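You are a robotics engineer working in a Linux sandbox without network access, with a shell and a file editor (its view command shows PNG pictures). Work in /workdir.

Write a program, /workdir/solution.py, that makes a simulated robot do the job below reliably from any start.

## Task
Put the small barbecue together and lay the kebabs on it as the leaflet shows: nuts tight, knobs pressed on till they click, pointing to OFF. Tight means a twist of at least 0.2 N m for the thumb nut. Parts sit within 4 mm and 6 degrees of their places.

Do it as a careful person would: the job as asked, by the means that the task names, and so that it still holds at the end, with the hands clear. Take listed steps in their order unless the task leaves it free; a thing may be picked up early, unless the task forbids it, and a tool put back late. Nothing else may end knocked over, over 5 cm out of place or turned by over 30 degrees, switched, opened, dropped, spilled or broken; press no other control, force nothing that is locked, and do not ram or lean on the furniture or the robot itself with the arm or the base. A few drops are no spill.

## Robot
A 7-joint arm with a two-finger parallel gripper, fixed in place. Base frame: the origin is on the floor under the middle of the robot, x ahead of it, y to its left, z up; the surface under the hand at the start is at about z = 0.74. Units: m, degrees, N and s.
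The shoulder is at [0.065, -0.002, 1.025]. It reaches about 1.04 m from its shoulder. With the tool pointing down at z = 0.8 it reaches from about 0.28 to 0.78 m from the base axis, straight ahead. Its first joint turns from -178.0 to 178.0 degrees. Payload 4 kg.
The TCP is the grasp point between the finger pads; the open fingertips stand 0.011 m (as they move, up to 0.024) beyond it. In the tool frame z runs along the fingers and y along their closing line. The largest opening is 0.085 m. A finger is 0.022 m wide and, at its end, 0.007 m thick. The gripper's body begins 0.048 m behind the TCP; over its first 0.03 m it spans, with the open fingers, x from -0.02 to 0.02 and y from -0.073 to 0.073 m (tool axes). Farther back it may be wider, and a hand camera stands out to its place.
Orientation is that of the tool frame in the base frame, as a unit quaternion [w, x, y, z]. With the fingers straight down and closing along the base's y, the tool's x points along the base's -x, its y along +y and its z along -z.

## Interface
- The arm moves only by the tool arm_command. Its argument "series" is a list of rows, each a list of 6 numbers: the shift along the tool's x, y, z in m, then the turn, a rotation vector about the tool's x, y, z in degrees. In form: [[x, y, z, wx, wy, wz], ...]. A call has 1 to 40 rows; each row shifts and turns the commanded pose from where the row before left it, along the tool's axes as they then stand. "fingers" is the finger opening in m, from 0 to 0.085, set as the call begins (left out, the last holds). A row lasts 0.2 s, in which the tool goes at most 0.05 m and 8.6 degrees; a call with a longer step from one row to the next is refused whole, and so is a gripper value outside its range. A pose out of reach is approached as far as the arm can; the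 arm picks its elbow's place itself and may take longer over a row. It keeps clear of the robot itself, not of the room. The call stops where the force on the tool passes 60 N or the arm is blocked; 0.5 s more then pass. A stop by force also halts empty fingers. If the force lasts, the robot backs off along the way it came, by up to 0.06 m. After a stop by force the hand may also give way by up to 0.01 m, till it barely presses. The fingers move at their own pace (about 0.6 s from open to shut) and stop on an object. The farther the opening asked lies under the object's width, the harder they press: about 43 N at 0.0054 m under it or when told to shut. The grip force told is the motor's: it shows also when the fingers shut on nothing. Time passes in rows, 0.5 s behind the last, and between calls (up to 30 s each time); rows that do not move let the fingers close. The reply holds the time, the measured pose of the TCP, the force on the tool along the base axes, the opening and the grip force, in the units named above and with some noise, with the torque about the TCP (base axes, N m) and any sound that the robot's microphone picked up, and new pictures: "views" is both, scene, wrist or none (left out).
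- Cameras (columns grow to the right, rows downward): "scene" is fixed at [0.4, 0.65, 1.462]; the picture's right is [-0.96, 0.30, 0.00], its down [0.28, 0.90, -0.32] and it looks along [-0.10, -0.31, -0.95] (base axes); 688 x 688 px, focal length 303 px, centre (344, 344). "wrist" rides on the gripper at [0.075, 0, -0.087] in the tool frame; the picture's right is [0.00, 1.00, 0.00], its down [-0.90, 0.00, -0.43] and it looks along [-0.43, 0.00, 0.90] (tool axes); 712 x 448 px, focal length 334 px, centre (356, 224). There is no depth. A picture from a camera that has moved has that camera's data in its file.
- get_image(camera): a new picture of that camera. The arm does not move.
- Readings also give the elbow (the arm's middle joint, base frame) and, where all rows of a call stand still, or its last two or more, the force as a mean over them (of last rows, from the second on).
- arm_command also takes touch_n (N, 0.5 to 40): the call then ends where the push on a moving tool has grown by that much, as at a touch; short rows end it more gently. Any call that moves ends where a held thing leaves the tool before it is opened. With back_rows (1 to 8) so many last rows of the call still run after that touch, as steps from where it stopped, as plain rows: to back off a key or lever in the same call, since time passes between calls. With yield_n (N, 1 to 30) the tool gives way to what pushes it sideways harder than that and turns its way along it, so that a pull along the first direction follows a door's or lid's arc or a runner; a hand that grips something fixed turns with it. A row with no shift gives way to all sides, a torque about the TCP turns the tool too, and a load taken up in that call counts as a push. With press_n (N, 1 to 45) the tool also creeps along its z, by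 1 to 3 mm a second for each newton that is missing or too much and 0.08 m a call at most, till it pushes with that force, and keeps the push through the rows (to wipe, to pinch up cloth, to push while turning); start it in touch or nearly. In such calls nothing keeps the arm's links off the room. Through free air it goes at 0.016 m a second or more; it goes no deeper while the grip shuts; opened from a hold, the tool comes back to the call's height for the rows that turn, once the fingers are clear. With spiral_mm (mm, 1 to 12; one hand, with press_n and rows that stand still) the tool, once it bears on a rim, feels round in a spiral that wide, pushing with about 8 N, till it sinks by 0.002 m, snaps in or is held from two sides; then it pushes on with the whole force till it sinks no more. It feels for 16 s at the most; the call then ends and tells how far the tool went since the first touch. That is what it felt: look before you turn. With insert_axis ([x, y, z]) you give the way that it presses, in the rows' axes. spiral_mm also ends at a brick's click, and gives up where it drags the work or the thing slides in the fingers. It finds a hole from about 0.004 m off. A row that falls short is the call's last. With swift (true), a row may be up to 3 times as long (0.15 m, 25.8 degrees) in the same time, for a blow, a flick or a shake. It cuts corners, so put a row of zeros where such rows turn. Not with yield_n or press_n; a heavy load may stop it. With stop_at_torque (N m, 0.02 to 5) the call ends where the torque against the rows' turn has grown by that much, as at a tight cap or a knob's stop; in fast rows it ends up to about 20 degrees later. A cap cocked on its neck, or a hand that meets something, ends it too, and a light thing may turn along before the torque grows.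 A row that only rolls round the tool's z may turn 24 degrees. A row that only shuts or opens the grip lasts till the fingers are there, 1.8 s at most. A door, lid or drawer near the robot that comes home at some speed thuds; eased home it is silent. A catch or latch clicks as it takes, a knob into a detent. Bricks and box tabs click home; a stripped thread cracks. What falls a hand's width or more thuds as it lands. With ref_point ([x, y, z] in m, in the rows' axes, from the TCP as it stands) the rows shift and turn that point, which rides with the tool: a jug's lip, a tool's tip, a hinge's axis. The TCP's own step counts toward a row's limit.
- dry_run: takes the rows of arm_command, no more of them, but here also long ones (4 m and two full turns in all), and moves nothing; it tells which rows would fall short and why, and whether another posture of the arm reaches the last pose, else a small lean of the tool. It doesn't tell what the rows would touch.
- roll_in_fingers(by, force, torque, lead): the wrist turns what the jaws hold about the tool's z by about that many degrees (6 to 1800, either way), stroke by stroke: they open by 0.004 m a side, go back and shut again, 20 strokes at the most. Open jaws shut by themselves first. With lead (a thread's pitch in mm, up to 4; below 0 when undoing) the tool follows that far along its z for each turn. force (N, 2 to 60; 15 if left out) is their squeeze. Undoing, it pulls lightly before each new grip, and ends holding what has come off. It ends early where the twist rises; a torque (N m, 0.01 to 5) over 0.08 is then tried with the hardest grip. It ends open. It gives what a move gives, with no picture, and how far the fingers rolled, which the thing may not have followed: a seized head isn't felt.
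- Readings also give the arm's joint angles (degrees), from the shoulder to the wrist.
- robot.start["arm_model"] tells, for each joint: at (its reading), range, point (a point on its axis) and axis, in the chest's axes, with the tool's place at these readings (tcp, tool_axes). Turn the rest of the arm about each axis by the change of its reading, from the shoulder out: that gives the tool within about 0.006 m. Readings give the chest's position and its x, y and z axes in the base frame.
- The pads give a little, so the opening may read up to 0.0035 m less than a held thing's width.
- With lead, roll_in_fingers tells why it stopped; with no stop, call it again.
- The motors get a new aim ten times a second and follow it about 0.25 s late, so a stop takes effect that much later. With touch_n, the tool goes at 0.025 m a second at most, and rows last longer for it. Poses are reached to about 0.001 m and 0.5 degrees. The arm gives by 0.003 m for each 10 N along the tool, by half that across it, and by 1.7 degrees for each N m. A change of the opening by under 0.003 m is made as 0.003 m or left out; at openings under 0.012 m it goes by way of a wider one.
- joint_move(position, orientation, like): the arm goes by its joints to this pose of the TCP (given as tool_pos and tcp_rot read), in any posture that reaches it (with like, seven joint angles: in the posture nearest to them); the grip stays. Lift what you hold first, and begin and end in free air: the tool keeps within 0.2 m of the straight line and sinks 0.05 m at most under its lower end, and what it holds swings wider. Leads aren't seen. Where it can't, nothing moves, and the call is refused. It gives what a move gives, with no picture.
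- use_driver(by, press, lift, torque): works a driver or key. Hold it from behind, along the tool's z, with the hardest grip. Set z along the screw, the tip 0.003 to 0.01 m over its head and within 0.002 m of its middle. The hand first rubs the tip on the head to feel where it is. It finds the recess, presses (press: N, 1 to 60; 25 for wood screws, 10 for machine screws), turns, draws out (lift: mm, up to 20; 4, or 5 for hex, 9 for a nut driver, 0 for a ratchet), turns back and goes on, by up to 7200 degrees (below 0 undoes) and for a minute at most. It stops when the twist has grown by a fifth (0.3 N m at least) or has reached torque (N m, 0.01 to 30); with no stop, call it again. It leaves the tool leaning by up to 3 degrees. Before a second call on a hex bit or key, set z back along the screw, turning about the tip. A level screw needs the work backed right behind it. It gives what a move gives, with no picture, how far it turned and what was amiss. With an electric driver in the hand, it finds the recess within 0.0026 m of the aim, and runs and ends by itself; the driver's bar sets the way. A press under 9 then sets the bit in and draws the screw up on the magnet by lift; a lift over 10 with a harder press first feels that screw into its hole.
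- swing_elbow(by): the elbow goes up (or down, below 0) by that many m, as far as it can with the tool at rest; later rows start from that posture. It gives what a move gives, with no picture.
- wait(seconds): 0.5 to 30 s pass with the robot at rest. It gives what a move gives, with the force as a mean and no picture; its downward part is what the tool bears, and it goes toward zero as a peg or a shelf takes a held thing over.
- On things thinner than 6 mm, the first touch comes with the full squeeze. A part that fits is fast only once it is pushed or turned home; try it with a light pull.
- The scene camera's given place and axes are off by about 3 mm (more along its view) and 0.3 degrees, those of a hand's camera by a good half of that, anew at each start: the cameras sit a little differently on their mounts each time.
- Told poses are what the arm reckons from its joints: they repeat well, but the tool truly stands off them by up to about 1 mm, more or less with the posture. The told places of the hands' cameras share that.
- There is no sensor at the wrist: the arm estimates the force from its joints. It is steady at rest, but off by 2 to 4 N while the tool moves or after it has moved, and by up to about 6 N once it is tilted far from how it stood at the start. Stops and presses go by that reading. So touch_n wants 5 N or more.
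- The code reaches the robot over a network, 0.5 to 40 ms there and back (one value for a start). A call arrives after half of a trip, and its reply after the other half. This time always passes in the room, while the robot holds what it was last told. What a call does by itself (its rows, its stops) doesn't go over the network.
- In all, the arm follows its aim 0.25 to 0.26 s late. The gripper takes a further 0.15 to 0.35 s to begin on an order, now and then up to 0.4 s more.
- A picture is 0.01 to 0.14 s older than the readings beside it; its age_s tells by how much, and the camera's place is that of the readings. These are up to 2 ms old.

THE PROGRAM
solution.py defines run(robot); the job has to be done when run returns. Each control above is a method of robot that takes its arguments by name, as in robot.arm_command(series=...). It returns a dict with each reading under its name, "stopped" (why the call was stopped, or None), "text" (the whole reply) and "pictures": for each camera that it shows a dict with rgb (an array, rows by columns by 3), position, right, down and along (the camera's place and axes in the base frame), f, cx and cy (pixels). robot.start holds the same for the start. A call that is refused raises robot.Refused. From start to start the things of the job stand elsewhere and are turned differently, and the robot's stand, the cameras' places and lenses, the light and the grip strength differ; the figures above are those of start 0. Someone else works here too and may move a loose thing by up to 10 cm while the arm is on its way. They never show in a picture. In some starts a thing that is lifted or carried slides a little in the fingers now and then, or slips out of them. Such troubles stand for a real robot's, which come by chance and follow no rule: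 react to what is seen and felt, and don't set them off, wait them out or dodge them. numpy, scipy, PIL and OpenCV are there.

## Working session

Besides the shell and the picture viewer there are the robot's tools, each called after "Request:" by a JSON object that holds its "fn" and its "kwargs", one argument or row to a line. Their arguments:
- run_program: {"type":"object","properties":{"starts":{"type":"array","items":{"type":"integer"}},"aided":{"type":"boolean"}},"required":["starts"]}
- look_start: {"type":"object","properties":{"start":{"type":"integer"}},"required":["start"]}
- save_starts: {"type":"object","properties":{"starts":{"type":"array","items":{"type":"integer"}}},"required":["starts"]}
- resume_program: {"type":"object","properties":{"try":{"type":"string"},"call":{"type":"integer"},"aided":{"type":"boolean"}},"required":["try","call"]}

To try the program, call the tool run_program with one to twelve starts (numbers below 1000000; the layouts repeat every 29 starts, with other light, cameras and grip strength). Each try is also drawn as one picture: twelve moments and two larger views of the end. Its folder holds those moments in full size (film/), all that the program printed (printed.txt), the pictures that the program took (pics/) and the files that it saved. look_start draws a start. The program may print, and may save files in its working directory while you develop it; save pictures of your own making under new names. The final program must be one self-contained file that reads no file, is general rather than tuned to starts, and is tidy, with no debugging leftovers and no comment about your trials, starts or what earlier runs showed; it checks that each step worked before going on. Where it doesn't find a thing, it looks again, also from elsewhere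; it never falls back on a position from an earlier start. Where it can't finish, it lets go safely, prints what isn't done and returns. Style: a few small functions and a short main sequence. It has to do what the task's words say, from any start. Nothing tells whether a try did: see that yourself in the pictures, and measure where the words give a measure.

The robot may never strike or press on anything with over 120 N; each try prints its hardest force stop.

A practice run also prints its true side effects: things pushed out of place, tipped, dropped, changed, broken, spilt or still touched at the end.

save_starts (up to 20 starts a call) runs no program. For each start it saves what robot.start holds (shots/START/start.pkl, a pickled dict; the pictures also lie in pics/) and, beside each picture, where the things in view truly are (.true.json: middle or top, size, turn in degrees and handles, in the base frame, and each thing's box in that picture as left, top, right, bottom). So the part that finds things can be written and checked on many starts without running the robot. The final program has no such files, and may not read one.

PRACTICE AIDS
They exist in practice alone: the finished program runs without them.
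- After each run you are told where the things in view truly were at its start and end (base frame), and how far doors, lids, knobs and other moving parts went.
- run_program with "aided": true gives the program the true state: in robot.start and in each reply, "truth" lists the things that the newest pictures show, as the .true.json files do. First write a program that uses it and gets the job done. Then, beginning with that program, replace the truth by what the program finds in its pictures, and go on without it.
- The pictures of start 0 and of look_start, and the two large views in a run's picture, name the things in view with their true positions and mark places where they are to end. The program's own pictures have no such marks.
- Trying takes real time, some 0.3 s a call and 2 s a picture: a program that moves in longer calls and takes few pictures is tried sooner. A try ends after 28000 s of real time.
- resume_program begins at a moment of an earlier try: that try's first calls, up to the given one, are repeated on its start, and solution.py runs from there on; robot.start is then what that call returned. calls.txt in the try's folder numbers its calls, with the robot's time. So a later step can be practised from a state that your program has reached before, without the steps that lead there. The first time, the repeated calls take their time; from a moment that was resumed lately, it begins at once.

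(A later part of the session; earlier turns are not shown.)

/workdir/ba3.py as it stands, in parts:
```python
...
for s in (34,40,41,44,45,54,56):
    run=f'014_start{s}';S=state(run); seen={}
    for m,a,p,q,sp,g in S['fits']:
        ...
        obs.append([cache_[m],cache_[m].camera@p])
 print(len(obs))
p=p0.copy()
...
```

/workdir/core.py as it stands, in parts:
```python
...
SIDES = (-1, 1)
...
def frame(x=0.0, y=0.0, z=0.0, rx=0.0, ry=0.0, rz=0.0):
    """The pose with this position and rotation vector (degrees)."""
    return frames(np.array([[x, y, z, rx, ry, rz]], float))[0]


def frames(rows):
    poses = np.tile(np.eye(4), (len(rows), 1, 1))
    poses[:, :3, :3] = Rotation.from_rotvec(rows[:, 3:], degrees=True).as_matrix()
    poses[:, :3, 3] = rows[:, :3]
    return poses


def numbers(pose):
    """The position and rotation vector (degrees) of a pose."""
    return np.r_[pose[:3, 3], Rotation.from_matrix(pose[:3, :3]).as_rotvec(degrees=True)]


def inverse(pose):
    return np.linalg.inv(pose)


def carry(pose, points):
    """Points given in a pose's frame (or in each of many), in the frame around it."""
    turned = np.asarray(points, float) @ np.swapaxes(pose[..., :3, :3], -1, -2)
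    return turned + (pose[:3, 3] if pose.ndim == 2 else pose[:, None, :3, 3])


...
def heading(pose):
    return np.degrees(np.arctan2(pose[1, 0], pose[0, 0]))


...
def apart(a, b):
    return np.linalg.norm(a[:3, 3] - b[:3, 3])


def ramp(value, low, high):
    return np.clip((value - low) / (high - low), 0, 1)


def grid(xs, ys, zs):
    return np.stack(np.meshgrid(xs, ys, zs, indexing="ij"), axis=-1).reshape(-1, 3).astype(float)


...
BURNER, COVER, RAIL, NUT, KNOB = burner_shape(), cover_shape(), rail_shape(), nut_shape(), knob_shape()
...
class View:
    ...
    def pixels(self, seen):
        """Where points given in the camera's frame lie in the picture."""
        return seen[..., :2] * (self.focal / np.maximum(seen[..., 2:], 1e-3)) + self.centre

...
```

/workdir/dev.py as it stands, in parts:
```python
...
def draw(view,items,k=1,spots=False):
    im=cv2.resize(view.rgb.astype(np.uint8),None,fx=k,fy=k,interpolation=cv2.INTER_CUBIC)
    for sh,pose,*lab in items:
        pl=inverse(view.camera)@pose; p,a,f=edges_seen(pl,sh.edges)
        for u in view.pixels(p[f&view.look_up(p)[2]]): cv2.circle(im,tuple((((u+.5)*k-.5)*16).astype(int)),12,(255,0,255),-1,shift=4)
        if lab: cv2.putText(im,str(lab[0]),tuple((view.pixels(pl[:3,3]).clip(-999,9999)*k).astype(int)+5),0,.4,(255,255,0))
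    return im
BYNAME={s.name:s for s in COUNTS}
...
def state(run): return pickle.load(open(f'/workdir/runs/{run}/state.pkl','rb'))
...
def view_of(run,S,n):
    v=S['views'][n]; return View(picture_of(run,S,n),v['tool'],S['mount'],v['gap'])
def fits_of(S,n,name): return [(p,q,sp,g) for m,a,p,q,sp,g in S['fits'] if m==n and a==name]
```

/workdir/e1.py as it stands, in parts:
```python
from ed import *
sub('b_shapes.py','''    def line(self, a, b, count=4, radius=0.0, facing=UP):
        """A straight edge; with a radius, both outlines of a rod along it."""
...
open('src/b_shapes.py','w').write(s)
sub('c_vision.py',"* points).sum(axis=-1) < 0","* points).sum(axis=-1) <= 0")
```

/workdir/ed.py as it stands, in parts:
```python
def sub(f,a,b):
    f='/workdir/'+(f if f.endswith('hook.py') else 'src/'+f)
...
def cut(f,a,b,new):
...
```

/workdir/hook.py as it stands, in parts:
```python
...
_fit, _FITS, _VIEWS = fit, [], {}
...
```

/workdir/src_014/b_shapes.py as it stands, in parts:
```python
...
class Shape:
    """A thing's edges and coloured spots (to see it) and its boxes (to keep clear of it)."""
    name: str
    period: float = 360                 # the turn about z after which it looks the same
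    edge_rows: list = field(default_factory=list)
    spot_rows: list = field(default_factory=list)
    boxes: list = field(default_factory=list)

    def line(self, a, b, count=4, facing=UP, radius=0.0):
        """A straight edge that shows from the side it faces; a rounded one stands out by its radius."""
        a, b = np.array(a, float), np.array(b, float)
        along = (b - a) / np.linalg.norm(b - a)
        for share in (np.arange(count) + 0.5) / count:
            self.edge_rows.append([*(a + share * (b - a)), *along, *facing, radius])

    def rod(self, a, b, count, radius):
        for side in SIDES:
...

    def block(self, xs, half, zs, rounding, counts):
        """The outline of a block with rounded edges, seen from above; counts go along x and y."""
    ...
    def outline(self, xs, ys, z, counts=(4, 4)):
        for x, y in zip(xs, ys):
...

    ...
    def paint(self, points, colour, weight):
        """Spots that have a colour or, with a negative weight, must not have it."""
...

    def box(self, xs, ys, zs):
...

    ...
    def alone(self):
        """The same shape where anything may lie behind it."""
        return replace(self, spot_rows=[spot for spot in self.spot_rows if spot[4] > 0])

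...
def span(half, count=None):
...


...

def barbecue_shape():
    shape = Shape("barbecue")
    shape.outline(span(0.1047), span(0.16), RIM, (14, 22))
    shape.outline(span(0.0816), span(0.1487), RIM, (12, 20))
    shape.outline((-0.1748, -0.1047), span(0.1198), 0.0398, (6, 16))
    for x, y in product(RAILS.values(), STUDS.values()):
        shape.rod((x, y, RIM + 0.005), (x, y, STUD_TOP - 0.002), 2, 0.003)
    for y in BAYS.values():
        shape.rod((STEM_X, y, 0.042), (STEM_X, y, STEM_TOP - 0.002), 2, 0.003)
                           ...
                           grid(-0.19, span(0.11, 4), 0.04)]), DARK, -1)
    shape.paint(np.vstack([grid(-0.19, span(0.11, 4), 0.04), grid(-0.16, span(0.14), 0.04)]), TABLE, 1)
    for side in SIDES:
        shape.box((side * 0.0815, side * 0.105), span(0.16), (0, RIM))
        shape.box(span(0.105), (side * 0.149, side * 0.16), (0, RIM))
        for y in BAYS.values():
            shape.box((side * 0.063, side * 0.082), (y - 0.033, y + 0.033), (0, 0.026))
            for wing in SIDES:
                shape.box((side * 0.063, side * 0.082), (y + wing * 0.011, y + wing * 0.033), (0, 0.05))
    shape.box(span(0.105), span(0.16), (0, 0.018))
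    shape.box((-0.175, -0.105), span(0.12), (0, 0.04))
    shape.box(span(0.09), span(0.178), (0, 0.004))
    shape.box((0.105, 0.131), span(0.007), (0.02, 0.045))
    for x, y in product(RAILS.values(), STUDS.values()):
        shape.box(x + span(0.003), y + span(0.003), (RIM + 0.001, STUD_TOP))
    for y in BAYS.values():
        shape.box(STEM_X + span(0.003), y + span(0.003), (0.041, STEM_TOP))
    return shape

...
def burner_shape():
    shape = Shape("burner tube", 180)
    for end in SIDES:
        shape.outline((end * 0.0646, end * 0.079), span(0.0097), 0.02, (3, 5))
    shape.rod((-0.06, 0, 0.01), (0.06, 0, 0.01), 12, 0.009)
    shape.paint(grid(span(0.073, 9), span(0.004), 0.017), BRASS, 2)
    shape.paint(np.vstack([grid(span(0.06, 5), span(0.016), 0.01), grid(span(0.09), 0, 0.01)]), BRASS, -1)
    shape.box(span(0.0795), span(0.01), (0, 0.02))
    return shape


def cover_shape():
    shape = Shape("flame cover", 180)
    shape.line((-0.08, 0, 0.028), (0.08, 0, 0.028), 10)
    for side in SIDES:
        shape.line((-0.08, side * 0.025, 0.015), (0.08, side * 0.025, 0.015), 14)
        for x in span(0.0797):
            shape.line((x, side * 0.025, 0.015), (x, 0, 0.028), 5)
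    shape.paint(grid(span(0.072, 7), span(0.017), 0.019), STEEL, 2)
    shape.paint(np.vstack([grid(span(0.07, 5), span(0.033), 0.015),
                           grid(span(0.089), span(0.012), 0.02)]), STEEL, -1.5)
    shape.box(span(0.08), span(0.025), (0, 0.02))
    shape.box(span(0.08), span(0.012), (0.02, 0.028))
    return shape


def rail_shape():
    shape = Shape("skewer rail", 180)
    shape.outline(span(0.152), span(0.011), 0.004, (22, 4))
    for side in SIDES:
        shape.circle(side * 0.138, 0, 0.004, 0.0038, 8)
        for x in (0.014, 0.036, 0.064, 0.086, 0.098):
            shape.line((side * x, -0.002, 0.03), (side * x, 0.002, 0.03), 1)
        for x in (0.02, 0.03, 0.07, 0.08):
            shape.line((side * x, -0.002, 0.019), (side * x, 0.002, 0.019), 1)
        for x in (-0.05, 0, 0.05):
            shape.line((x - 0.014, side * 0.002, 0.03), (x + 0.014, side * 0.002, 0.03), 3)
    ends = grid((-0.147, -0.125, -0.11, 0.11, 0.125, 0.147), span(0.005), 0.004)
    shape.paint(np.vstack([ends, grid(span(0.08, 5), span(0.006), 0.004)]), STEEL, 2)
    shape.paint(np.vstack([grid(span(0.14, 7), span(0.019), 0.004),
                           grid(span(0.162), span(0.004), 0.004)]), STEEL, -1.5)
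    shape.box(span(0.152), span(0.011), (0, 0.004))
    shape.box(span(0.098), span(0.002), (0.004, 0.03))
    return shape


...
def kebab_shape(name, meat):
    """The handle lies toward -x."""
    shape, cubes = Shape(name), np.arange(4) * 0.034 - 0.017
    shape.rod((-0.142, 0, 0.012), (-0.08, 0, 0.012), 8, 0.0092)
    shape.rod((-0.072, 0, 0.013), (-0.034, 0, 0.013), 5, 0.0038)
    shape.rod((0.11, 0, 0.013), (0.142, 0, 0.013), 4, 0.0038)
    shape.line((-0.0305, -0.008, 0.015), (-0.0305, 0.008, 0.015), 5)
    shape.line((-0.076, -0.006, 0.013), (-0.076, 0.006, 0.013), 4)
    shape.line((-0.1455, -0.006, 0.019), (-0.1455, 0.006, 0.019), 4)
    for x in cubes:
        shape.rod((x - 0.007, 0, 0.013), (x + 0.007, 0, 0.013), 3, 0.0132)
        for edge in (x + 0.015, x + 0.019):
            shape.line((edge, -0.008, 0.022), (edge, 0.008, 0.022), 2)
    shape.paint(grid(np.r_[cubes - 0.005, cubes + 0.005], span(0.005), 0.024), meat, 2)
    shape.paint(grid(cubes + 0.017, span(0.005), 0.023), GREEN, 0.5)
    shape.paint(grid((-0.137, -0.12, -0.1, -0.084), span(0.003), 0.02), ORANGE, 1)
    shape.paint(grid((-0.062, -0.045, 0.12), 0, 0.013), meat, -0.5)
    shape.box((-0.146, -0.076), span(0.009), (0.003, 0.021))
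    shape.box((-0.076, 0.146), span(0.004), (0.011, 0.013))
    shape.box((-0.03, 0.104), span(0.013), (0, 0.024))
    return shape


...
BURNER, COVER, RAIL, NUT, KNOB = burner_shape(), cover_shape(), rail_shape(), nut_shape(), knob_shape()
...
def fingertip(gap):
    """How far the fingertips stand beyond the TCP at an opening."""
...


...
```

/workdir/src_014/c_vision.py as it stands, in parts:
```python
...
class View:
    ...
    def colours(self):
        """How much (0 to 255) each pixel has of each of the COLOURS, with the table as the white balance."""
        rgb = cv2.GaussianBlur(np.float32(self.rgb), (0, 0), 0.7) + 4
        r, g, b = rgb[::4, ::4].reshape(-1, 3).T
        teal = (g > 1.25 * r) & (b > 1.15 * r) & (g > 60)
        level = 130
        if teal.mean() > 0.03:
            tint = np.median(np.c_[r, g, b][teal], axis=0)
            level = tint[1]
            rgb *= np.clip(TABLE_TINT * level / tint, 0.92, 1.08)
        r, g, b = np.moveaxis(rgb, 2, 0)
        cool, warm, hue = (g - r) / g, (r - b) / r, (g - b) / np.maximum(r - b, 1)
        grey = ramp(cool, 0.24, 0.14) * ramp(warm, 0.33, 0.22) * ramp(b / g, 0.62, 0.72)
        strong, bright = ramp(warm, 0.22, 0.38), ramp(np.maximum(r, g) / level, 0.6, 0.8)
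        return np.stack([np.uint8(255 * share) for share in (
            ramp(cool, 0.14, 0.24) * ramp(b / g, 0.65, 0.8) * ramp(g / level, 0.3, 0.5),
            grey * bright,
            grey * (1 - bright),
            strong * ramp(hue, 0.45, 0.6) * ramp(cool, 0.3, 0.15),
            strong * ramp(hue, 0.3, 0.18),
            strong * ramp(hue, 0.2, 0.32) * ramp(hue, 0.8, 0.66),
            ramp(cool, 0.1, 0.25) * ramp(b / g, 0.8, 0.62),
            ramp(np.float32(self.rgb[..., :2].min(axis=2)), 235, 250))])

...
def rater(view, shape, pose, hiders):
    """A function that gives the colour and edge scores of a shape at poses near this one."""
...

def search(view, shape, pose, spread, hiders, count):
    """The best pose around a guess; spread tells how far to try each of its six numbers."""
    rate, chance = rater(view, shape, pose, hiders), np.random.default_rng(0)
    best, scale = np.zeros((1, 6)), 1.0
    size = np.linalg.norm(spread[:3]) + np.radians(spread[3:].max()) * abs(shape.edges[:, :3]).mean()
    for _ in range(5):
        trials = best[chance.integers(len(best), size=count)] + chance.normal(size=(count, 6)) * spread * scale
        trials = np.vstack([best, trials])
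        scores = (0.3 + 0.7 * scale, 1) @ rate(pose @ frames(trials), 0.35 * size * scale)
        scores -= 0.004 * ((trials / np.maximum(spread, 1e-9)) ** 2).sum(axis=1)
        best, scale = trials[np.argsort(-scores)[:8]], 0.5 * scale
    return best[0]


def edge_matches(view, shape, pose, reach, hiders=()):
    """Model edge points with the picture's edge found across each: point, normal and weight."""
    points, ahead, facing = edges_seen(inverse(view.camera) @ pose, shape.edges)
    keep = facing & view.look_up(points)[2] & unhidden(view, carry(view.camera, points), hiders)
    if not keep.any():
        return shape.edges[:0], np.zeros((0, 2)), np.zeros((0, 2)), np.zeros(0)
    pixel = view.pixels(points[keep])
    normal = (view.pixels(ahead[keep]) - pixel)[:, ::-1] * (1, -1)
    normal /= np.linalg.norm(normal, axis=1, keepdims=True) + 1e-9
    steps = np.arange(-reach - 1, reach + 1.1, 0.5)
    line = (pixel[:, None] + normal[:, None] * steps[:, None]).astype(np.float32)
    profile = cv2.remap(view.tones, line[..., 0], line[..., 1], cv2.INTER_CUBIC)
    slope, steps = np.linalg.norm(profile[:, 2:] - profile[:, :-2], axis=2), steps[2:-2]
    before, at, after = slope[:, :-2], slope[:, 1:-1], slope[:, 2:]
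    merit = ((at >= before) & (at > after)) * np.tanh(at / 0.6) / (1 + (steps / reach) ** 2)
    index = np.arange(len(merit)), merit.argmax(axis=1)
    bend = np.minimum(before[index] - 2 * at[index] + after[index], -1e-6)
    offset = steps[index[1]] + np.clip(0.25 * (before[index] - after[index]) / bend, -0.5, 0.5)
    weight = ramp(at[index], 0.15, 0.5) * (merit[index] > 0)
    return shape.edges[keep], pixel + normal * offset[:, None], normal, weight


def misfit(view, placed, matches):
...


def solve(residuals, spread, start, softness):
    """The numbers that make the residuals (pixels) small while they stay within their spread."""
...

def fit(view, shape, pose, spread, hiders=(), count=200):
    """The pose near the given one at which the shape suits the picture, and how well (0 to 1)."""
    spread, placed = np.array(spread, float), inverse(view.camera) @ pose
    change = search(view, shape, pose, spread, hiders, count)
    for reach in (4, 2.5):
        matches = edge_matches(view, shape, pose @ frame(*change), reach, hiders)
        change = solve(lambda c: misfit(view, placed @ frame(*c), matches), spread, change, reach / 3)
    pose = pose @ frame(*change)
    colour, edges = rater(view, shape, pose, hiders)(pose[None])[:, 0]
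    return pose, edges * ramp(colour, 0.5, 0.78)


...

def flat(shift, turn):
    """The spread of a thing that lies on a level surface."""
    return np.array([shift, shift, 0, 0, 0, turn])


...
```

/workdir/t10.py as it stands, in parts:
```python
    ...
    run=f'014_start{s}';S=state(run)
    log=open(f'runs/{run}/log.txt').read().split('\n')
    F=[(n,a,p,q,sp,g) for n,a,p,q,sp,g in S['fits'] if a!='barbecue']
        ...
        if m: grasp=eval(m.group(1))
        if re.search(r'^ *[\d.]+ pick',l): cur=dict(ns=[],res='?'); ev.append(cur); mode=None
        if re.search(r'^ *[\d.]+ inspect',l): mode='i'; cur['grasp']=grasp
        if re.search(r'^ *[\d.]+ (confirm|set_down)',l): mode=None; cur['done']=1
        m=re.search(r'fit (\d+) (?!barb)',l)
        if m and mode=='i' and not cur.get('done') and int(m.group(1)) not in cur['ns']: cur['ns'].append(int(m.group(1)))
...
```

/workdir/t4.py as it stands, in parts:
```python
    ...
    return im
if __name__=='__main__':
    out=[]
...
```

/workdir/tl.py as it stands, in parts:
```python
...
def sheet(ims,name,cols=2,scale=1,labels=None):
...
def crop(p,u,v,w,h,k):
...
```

View /workdir/v/a.png

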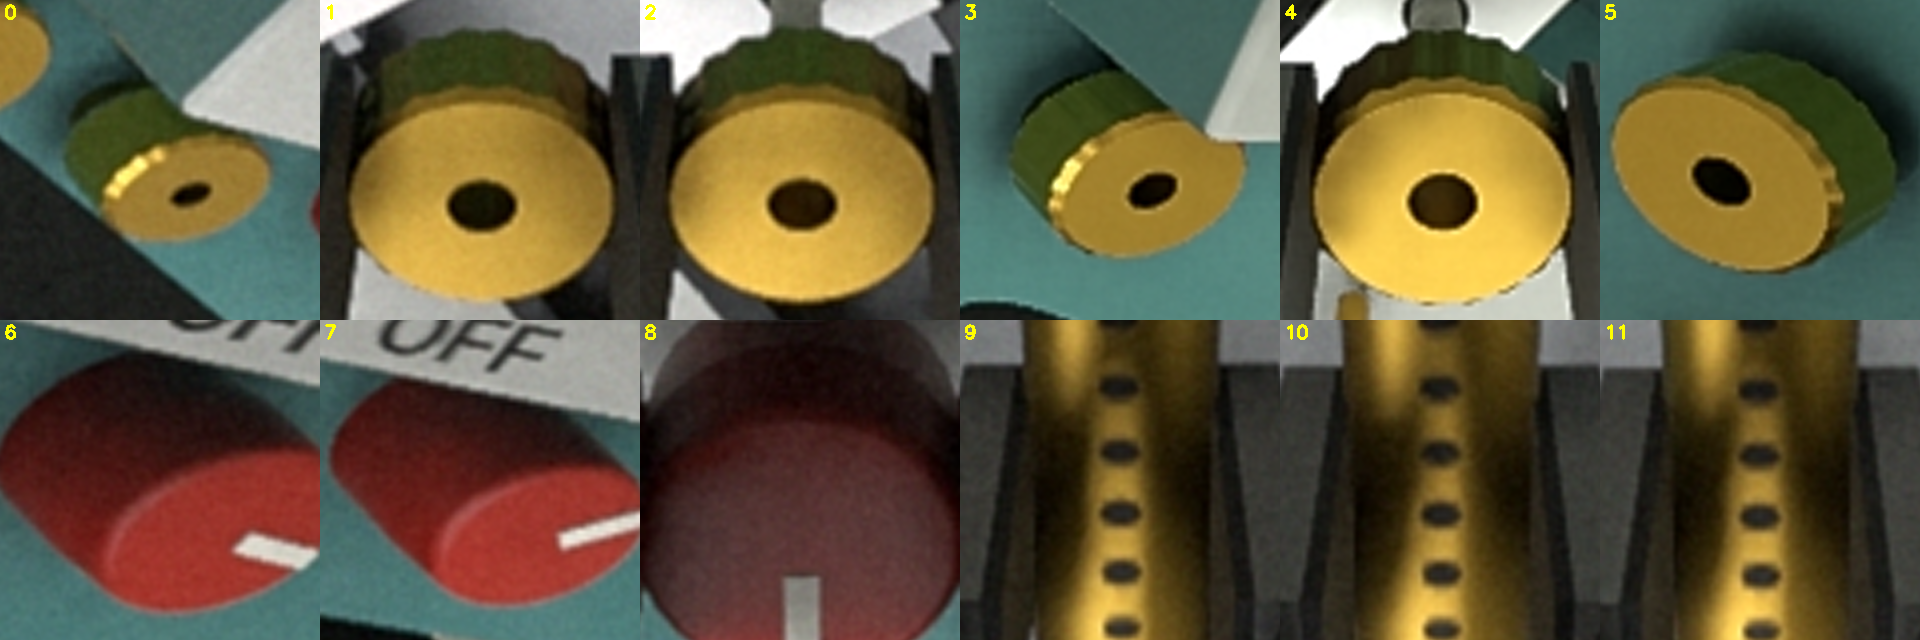

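```bash
cd /workdir && sed -i 's/^ print(len(obs))/print(len(obs))/' ba3.py; python3 ba3.py flame | tail -2; python3 ba3.py burner | tail -2; cat > a.py <<'E'
from dev import *
# burner holes
run='014_start45';S=state(run)
for m,a,p,q,sp,g in S['fits']:
    if a=='burner tube' and q>.9 and sp[2]==0 and np.linalg.norm(p[:3,3])<.3:
        v=view_of(run,S,m); xs=np.arange(-.066,.066,.0005); u=v.pixels(carry(p,grid(xs,0,.019))).astype(np.float32)
        pr=cv2.remap(v.rgb[...,0],u[None,:,0],u[None,:,1],cv2.INTER_LINEAR)[0].astype(float)
        mins=[xs[i] for i in range(4,len(xs)-4) if pr[i]==pr[i-4:i+5].min() and pr[i]<.7*pr[i-4:i+5].max() and pr[i]>0]
        print(m,(np.array(mins)*1e3).round(1).tolist())
E
python3 a.py | head -4
```

```text
{'L': 79.44, 'W': 24.99, 'eave': 14.13, 'ridge': 27.35} 0.12
{'L': 79.45, 'W': 25.0, 'eave': 14.09, 'ridge': 27.31} 0.13
{'L': 78.7, 'b0': 64.58, 'W': 9.14, 'H': 19.88, 'r': 8.45, 'zc': 11.05} 0.16
{'L': 78.68, 'b0': 64.56, 'W': 9.14, 'H': 19.94, 'r': 8.45, 'zc': 11.14} 0.15
26 [-54.5, -48.0, -42.0, -35.0, -29.0, -22.5, -16.0, -9.5, -3.0, 3.5, 10.0, 16.0, 23.0, 29.0, 35.5, 42.5, 48.5, 55.5]
29 [-55.5, -48.5, -42.5, -36.0, -29.5, -23.0, -16.5, -10.5, -10.0, -4.0, -3.5, 2.5, 3.0, 9.0, 9.5, 15.5, 22.0, 28.5, 35.0, 41.5, 47.5, 54.5, 55.0]
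49 [-55.0, -48.0, -42.0, -35.0, -29.0, -22.5, -22.0, -15.5, -9.5, -2.5, 3.5, 10.0, 16.0, 22.5, 23.0, 29.5, 36.0, 42.5, 48.5, 55.5]
52 [-64.0, -54.5, -54.0, -48.0, -41.5, -35.0, -28.5, -22.0, -15.5, -9.0, -2.5, 3.5, 4.0, 10.5, 16.5, 17.0, 23.5, 29.5, 36.0, 42.5, 49.0, 55.5]
```

```bash
cd /workdir && cat > e2.py <<'E'
from ed import *
# ---- shapes
sub('b_shapes.py','''                shape.box((side * 0.063, side * 0.082), (y + wing * 0.011, y + wing * 0.033), (0, 0.05))
''','''                shape.box((side * 0.063, side * 0.082), (y + wing * 0.011, y + wing * 0.033), (0, 0.05))
                shape.box((side * 0.063, side * 0.082), (y + wing * 0.026, y + wing * 0.033), (0, 0.0605))
''')
sub('b_shapes.py','''        shape.outline((end * 0.0646, end * 0.079), span(0.0097), 0.02, (3, 5))
    shape.rod((-0.06, 0, 0.01), (0.06, 0, 0.01), 12, 0.009)''','''        shape.outline((end * 0.0646, end * 0.0788), span(0.0093), 0.02, (3, 5))
    shape.rod((-0.06, 0, 0.0105), (0.06, 0, 0.0105), 12, 0.0086)''')
cut('b_shapes.py','def cover_shape','def rail_shape','''def cover_shape():
    shape, eave, ridge = Shape("flame cover", 180), 0.0141, 0.0273
    shape.line((-0.0795, 0, ridge), (0.0795, 0, ridge), 10)
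    for side in SIDES:
        shape.line((-0.0795, side * 0.025, eave), (0.0795, side * 0.025, eave), 14)
        for x in span(0.0795):
            shape.line((x, side * 0.025, eave), (x, 0, ridge), 5)
    shape.paint(grid(span(0.072, 7), span(0.017), 0.018), STEEL, 2)
    shape.paint(np.vstack([grid(span(0.07, 5), span(0.033), eave),
                           grid(span(0.089), span(0.012), 0.02)]), STEEL, -1.5)
    shape.box(span(0.08), span(0.025), (0, 0.02))
    shape.box(span(0.08), span(0.012), (0.02, ridge))
    return shape


''')
cut('b_shapes.py','    shape.rod((-0.142, 0, 0.012)','    shape.paint(grid(np.r_[cubes','''    shape.block((-0.146, -0.0769), 0.0088, (0.0034, 0.0207), 0.0034, (8, 5))
    shape.outline((-0.07, -0.036), span(0.0037), 0.013, (6, 0))
    shape.outline((0.11, 0.142), span(0.0037), 0.013, (4, 0))
    for x in cubes:
        shape.block(x + span(0.0133), 0.0128, (0, 0.024), 0.006, (3, 3))
''')
# ---- vision
sub('c_vision.py','ramp(np.float32(self.rgb[..., :2].min(axis=2)), 235, 250)','ramp(np.float32(self.rgb[..., :2].min(axis=2)), 220, 240)')
cut('c_vision.py','def search(','def edge_matches','''def search(rate, poses_for, spread, size, count):
    """The change of pose that rates best; spread tells how far to try each of its six numbers."""
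    best, scale, chance = np.zeros((1, 6)), 1.0, np.random.default_rng(0)
    size = np.linalg.norm(spread[:3]) + np.radians(spread[3:].max()) * size
    for _ in range(5):
        trials = best[chance.integers(len(best), size=count)] + chance.normal(size=(count, 6)) * spread * scale
        trials = np.vstack([best, trials])
        scores = (0.3 + 0.7 * scale, 1) @ rate(poses_for(frames(trials)), 0.35 * size * scale)
        scores -= 0.004 * ((trials / np.maximum(spread, 1e-9)) ** 2).sum(axis=1)
        best, scale = trials[np.argsort(-scores)[:8]], 0.5 * scale
    return best[0]


''')
cut('c_vision.py','def fit(','def flat(','''def fit(view, shape, pose, spread, hiders=(), count=200, pivot=frame()):
    """The pose near the given one at which the shape suits the picture, and how well (0 to 1).

    The spread is told along and about the axes of the pivot, a pose in the shape's frame.
    """
    def changed(by):
        return before @ by @ after

    spread, before, after, camera = np.array(spread, float), pose @ pivot, inverse(pivot), inverse(view.camera)
    rate = rater(view, shape, pose, hiders)
    change = search(rate, changed, spread, abs(carry(after, shape.edges[:, :3])).mean(), count)
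    for reach in (4, 2.5):
        matches = edge_matches(view, shape, changed(frame(*change)), reach, hiders)
        change = solve(lambda c: misfit(view, camera @ changed(frame(*c)), matches), spread, change, reach / 3)
    pose = changed(frame(*change))
    colour, edges = rater(view, shape, pose, hiders)(pose[None])[:, 0]
    return pose, edges * ramp(colour, *shape.colour_needed)


def refit(view, shape, pose, near, far, hiders=(), pivot=frame()):
    """Fits a shape close to where it should be, unless a pose farther off suits clearly better."""
    close = fit(view, shape.alone, pose, near, hiders, 200, pivot)
    wide = fit(view, shape.alone, pose, far, hiders, 800, pivot)
    return wide if wide[1] > close[1] + 0.08 else close


''')
sub('b_shapes.py','''    boxes: list = field(default_factory=list)
''','''    boxes: list = field(default_factory=list)
    colour_needed: tuple = (0.5, 0.78)  # the colour scores that count as none and as full
''')
sub('b_shapes.py','''        """The same shape where anything may lie behind it."""
        return replace(self, spot_rows=[spot for spot in self.spot_rows if spot[4] > 0])''','''        """The same shape where anything may lie behind it and the hand may shade it."""
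        return replace(self, spot_rows=[spot for spot in self.spot_rows if spot[4] > 0], colour_needed=(0.1, 0.45))''')
sub('hook.py','''def fit(view, shape, pose, spread, hiders=(), count=200):
    p, q = _fit(view, shape, pose, spread, hiders, count)''','''def fit(view, shape, pose, spread, hiders=(), count=200, pivot=frame()):
    p, q = _fit(view, shape, pose, spread, hiders, count, pivot)''')
E
python3 e2.py; cat > t12.py <<'E'
# offline in-hand fits from the grasp anchor, with pivot
from dev import *
import re
def inhand(s):
    run=f'014_start{s}';S=state(run)
    log=open(f'runs/{run}/log.txt').read().split('\n'); ev=[]
    for l in log:
        if re.search(r'^ *[\d.]+ pick',l): cur=dict(ns=[],conf=None); ev.append(cur); mode=None
        if re.search(r'^ *[\d.]+ inspect',l): mode='i'
        if re.search(r'^ *[\d.]+ set_down',l): mode=None; cur['done']=1
        if re.search(r'^ *[\d.]+ confirm',l): mode='c'
        m=re.search(r'fit (\d+) (?!barb)',l)
        if m and mode=='i' and not cur.get('done') and int(m.group(1)) not in cur['ns']: cur['ns'].append(int(m.group(1)))
        if m and mode=='c': cur['conf']=int(m.group(1))
    for e in ev:
        ff=[f for f in S['fits'] if f[0] in e['ns'] and f[1]!='barbecue' and f[4][1]<0.003 and f[4][2]>0]
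        if ff: yield run,S,e,BYNAME[ff[0][1]],ff[0][5],ff[-2][2] if ff[-1][3]<ff[-2][3]+.08 else ff[-1][2]
if __name__=='__main__':
  for s in map(int,sys.argv[2:]):
    for run,S,e,shape,g0,old in inhand(s):
        if shape.name.split()[-1] not in sys.argv[1]: continue
        out=[]
        for n in (e['ns'][0],e['ns'][-1]):
            v=view_of(run,S,n); anchor=v.camera@g0; grasp=inverse(anchor)@v.tool
            pivot=frame(*carry(grasp,(0,0,fingertip(v.gap)-.008)),rz=heading(grasp@frame(rz=90))-90)
            spin={NUT:0,KNOB:10}.get(shape,.2); sag=2.5 if 'keb' in shape.name else .7
            a=fit(v,shape.alone,anchor,(.0007,.0005,.0007,.5,sag,spin),(),200,pivot); b=fit(v,shape.alone,anchor,(.006,.002,.004,3,10,2*spin),(),800,pivot)
            f=lambda r:str((numbers(inverse(anchor@pivot)@r[0]@pivot)*[1e3,1e3,1e3,1,1,1]).round(1)[[0,1,2,4]].tolist())+f'{r[1]:.2f}'
            out.append(f(a)+(' FAR'+f(b) if b[1]>a[1]+.04 else ''))
        c=''
        if e['conf'] and 'keb' in shape.name:
            v=view_of(run,S,e['conf']); p,q,sp,g=fits_of(S,e['conf'],shape.name)[0]
            r=fit(v,shape.alone,v.camera@g,(.003,.002,.001,1,.5,1)); ce=numbers(inverse(v.camera@g)@r[0])[0]
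            truth=numbers(inverse(a[0])@v.camera@old)
            v2=view_of(run,S,e['ns'][-1]); d=numbers(inverse(a[0]@pivot)@v2.camera@old@pivot)[0]*np.sign(pivot[0,0])
            c=f' would be {1e3*(ce+d):.1f} (was {1e3*ce:.1f}) q{r[1]:.2f}'
        print(s,shape.name[:6],' | '.join(out).replace(', ',','),c)
E
python3 t12.py kebab 34 38 40 41 44 45 54 56
```

```text
34 lamb k [0.1,0.2,-0.3,-0.3]0.93 | [0.7,0.3,-1.3,-1.4]0.96  would be 1.8 (was 0.5) q0.96
34 lamb k [0.9,0.2,-0.7,-1.3]0.87 | [1.1,0.2,0.1,-0.4]0.92  would be -1.4 (was -1.1) q0.99
38 lamb k [0.5,-0.2,-0.4,-1.9]0.90 | [0.4,-0.1,-0.2,-2.1]0.94  would be -0.4 (was -2.5) q0.95
38 lamb k [-0.0,-0.4,-1.3,-3.7]0.96 | [0.8,-0.3,0.4,-0.7]0.23 FAR[-8.4,0.3,4.3,33.2]0.66 
40 lamb k [0.8,-0.5,-1.1,-0.7]0.95 | [0.5,-0.3,-0.3,-0.3]0.93  would be 2.3 (was 2.7) q0.99
40 lamb k [0.5,-0.3,-0.7,0.9]0.96 | [0.4,-0.5,-0.3,0.7]0.93  would be -0.9 (was -0.9) q0.98
40 chicke [0.1,-0.3,-0.1,0.1]0.87 FAR[1.1,-0.7,-2.4,-1.7]0.98 | [0.2,-0.2,0.0,0.1]0.86  would be -1.3 (was -4.9) q0.96
40 chicke [0.2,-0.2,0.2,0.2]0.94 | [0.2,-0.3,-0.2,-0.3]0.88  would be 0.7 (was 1.4) q0.97
40 chicke [-0.1,0.1,-1.4,-0.6]0.91 | [-0.1,0.3,-1.0,-1.1]0.92  would be -0.0 (was -0.2) q0.94
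41 lamb k [0.0,-0.2,-0.8,-1.5]0.95 | [0.0,0.2,-0.7,-1.3]0.95  would be -0.5 (was -0.1) q0.93
41 lamb k [0.7,-0.0,-1.6,-1.4]0.95 | [0.6,0.1,-1.7,-1.5]0.95  would be -0.0 (was 0.3) q0.97
41 chicke [-0.5,0.1,-0.2,-0.1]0.93 | [-0.5,0.2,-0.2,-0.2]0.92 
41 chicke [0.1,0.0,-0.4,-1.0]0.96 | [0.7,0.0,-1.2,-1.4]0.97  would be -0.1 (was -4.0) q0.98
41 chicke [0.4,-0.2,0.5,-0.7]0.93 | [0.9,-0.1,-1.2,-1.5]0.98  would be -0.9 (was -4.6) q0.98
41 chicke [-0.2,0.1,-0.4,0.4]0.95 | [-0.2,0.1,-0.7,0.1]0.94  would be -1.1 (was -0.6) q0.97
44 lamb k [-0.1,0.1,-1.3,-1.2]0.96 | [-0.1,0.1,-1.3,-1.6]0.92  would be -0.6 (was -3.0) q0.98
44 lamb k [-0.3,-0.0,-0.9,-0.1]0.92 | [-1.0,-0.1,-1.4,-4.3]0.88 FAR[-0.3,-0.0,-3.4,-6.2]0.94  would be -0.1 (was 0.5) q0.97
44 chicke [0.5,-0.1,-1.3,-1.2]0.93 | [0.6,0.1,-1.3,-1.4]0.99  would be -0.2 (was -0.3) q0.96
44 chicke [0.1,-0.0,-0.1,-0.1]0.94 | [0.8,-0.1,-1.5,-1.6]0.96  would be -0.7 (was -4.4) q0.95
44 chicke [-0.4,0.1,-0.9,-0.4]0.90 | [0.5,0.0,-1.9,-0.8]0.91  would be -0.3 (was -0.4) q0.97
45 lamb k [-0.3,-0.0,-0.2,-0.7]0.97 | [0.5,-0.1,-1.4,-2.1]0.92  would be -2.6 (was -2.4) q0.97
45 lamb k [0.5,-0.2,-0.8,-1.4]0.89 | [0.5,-0.1,-0.9,-2.1]0.98  would be -0.3 (was -0.0) q0.98
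45 chicke [0.4,-0.2,-0.8,-2.0]0.96 | [0.2,-0.1,-0.3,-1.8]0.94  would be -0.9 (was -0.9) q0.96
45 chicke [0.5,-0.2,-0.7,-1.0]0.97 | [0.7,-0.2,-0.9,-1.5]0.98  would be -0.4 (was -3.8) q0.98
54 lamb k [0.4,-0.6,0.3,-0.8]0.93 | [0.3,-0.5,0.7,-0.7]0.94  would be 0.2 (was 0.7) q0.96
54 lamb k [0.5,-0.5,-0.3,-0.6]0.96 | [0.3,-0.5,-1.5,-7.2]0.95  would be -1.0 (was -1.0) q0.96
54 chicke [0.6,-0.5,0.0,-0.2]0.95 | [0.6,-0.4,0.0,-0.3]0.95  would be -1.0 (was -0.5) q0.98
54 chicke [0.5,-0.5,-0.2,-0.5]0.97 | [0.5,-0.5,0.0,-0.6]0.95  would be -0.6 (was -0.2) q0.98
56 lamb k [0.4,-0.3,0.2,0.1]0.91 FAR[1.4,-0.3,-2.0,-1.9]0.97 | [0.4,0.1,0.2,-0.3]0.95  would be -1.0 (was -2.7) q0.94
56 lamb k [-0.1,-0.1,-1.0,-1.2]0.92 | [-0.0,0.2,-0.8,-1.0]0.92  would be 0.3 (was -1.6) q0.99
56 chicke [0.5,-0.2,-0.7,-0.8]0.90 | [0.2,0.3,-0.3,-0.7]0.89 FAR[1.1,0.5,2.1,-4.9]0.93  would be -0.9 (was -0.5) q0.99
56 chicke [0.2,0.1,-0.2,0.1]0.92 FAR[1.0,-0.2,-2.2,-1.6]0.98 | [0.6,0.1,-1.0,-0.8]0.94  would be -0.4 (was -4.7) q0.97
56 chicke [0.2,0.1,-0.8,-0.7]0.98 | [0.2,0.1,-0.7,-0.8]0.93  would be 0.1 (was -3.3) q0.98
```

```bash
cd /workdir && python3 t12.py "cover tube" 34 41 54 55 56 | cut -c1-150; python3 t12.py "rail nut knob" 29 34 38 40 41 43 44 45 54 56 | awk '/FAR/ || /\]0\.[0-7]/' | cut -c1-150
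```

```text
34 burner [-0.3,0.1,0.1,0.2]0.99 | [-0.4,0.2,0.6,0.4]0.98 
34 burner [-0.4,0.1,0.6,-0.1]1.00 | [0.3,-0.1,-0.7,-1.0]0.99 
34 flame  [2.3,0.2,0.1,-0.3]1.00 | [1.6,0.2,0.2,-0.5]1.00 
34 flame  [3.0,0.2,-0.2,-0.4]1.00 | [1.8,0.2,-0.0,-0.7]0.98 
41 burner [-0.7,-0.1,0.5,0.4]0.99 | [-0.8,-0.1,1.0,0.7]0.98 
41 burner [-0.6,0.0,0.5,0.5]1.00 | [-0.7,0.1,1.0,0.8]1.00 
41 flame  [-0.3,0.1,-0.2,0.2]1.00 | [-0.4,0.1,0.0,-0.1]0.98 
41 flame  [0.6,0.1,-0.4,-0.1]1.00 | [0.5,0.1,-0.3,-0.3]1.00 
54 burner [-1.0,-0.5,0.7,0.6]0.99 | [-0.3,-0.3,0.3,0.6]0.98 
54 burner [0.6,-1.6,0.7,0.0]1.00 | [1.4,-1.7,0.1,-0.4]1.00 
54 burner [0.5,-0.5,0.7,0.2]1.00 | [-0.1,-0.7,1.3,0.4]1.00 
54 flame  [0.3,-0.5,0.0,-0.2]0.54 FAR[3.1,-0.5,0.2,-0.3]0.94 | [1.5,-0.5,0.1,-0.3]0.98 
54 flame  [0.2,-0.6,0.2,0.0]0.93 | [0.2,-0.5,0.4,-0.3]0.94 
54 flame  [0.2,-0.5,-0.2,-0.0]0.99 | [0.1,-0.5,-0.3,-0.2]0.99 
55 burner [0.2,-0.3,0.6,-0.1]0.99 | [-0.0,-0.3,1.0,0.1]0.98 
55 burner [-0.5,-0.3,0.1,-0.1]1.00 | [-0.7,-0.2,0.5,0.2]0.98 
55 flame  [0.6,0.6,0.7,-0.1]0.95 | [0.7,0.7,0.7,-0.0]0.97 
55 flame  [-0.3,-1.7,0.8,-0.1]0.91 | [-0.9,-1.1,2.3,1.6]0.99 
55 flame  [0.0,-0.2,0.5,-0.3]1.00 | [-0.0,-0.1,0.3,0.3]0.99 
55 flame  [0.3,-0.2,-0.0,-0.1]1.00 | [0.2,-0.2,0.1,-0.2]0.98 
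55 flame  [-0.6,-0.2,-0.1,-0.3]1.00 | [-0.7,-0.2,-0.0,-0.4]0.99 
55 flame  [0.1,-0.2,0.4,-0.2]0.99 | [0.0,-0.2,0.5,-0.3]0.99 
55 flame  [0.1,-0.2,-0.0,-0.1]1.00 | [-0.1,-0.2,0.0,-0.2]1.00 
56 burner [0.4,0.3,0.7,-0.2]1.00 | [0.2,-0.3,0.8,-0.2]0.96 
56 burner [-0.3,0.2,0.7,-0.2]1.00 | [-0.2,-0.1,0.8,-0.2]0.98 
56 flame  [1.4,0.2,-0.7,-0.4]1.00 | [1.4,0.3,-0.5,-0.5]1.00 
56 flame  [-0.6,1.7,-0.4,-0.1]1.00 | [-0.6,1.7,-0.5,-0.3]0.91 
38 gas kn [0.4,-0.3,-0.0,0.3]0.70 | [0.4,-0.3,-0.0,0.3]0.70 
41 gas kn [-0.4,0.0,0.1,0.1]0.96 | [-0.4,0.0,-0.1,0.2]0.86 FAR[13.2,0.0,-10.2,13.5]0.97 
```

```bash
cd /workdir && cat > a.py <<'E'
from t12 import *
out=[]
S=state('014_start34')
for n in (85,88,93):
    v=view_of('014_start34',S,n); ff=fits_of(S,n,'flame cover'); p=min(ff,key=lambda f:abs(f[0][0,3]))[0]
    r=fit(v,COVER,v.camera@p,flat(.004,2.5)); print(n,numbers(v.camera@p).round(4),numbers(r[0]).round(4),r[1])
    out.append(crop(draw(v,[(COVER,v.camera@p)],2),712,448,440,896,1))
for run,S,e,shape,g0,old in inhand(41):
    if shape is KNOB:
        v=view_of(run,S,e['ns'][-1]); anchor=v.camera@g0; grasp=inverse(anchor)@v.tool
        pivot=frame(*carry(grasp,(0,0,fingertip(v.gap)-.008)),rz=heading(grasp@frame(rz=90))-90)
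        b=fit(v,shape.alone,anchor,(.006,.002,.004,3,10,20),(),800,pivot)
        if apart(b[0],anchor)>.005: out.append(np.vstack([crop(draw(v,[(KNOB,x)],3),356*3,280*3,440,448,1) for x in (anchor,b[0])]))
sheet(out,'a',4)
E
python3 a.py
```

```text
85 [ 0.3973  0.5839  0.74   -0.      0.     26.3409] [ 0.3974  0.584   0.74   -0.      0.     26.3237] 1.0
88 [ 0.3994  0.5849  0.74   -0.     -0.     26.3327] [ 0.3972  0.5839  0.74   -0.     -0.     26.3177] 0.9840514879975024
93 [ 0.3975  0.5839  0.7582  0.2686  0.0721 26.3872] [ 0.3977  0.584   0.7582  0.2686  0.0722 26.3695] 0.9839101473078631
```

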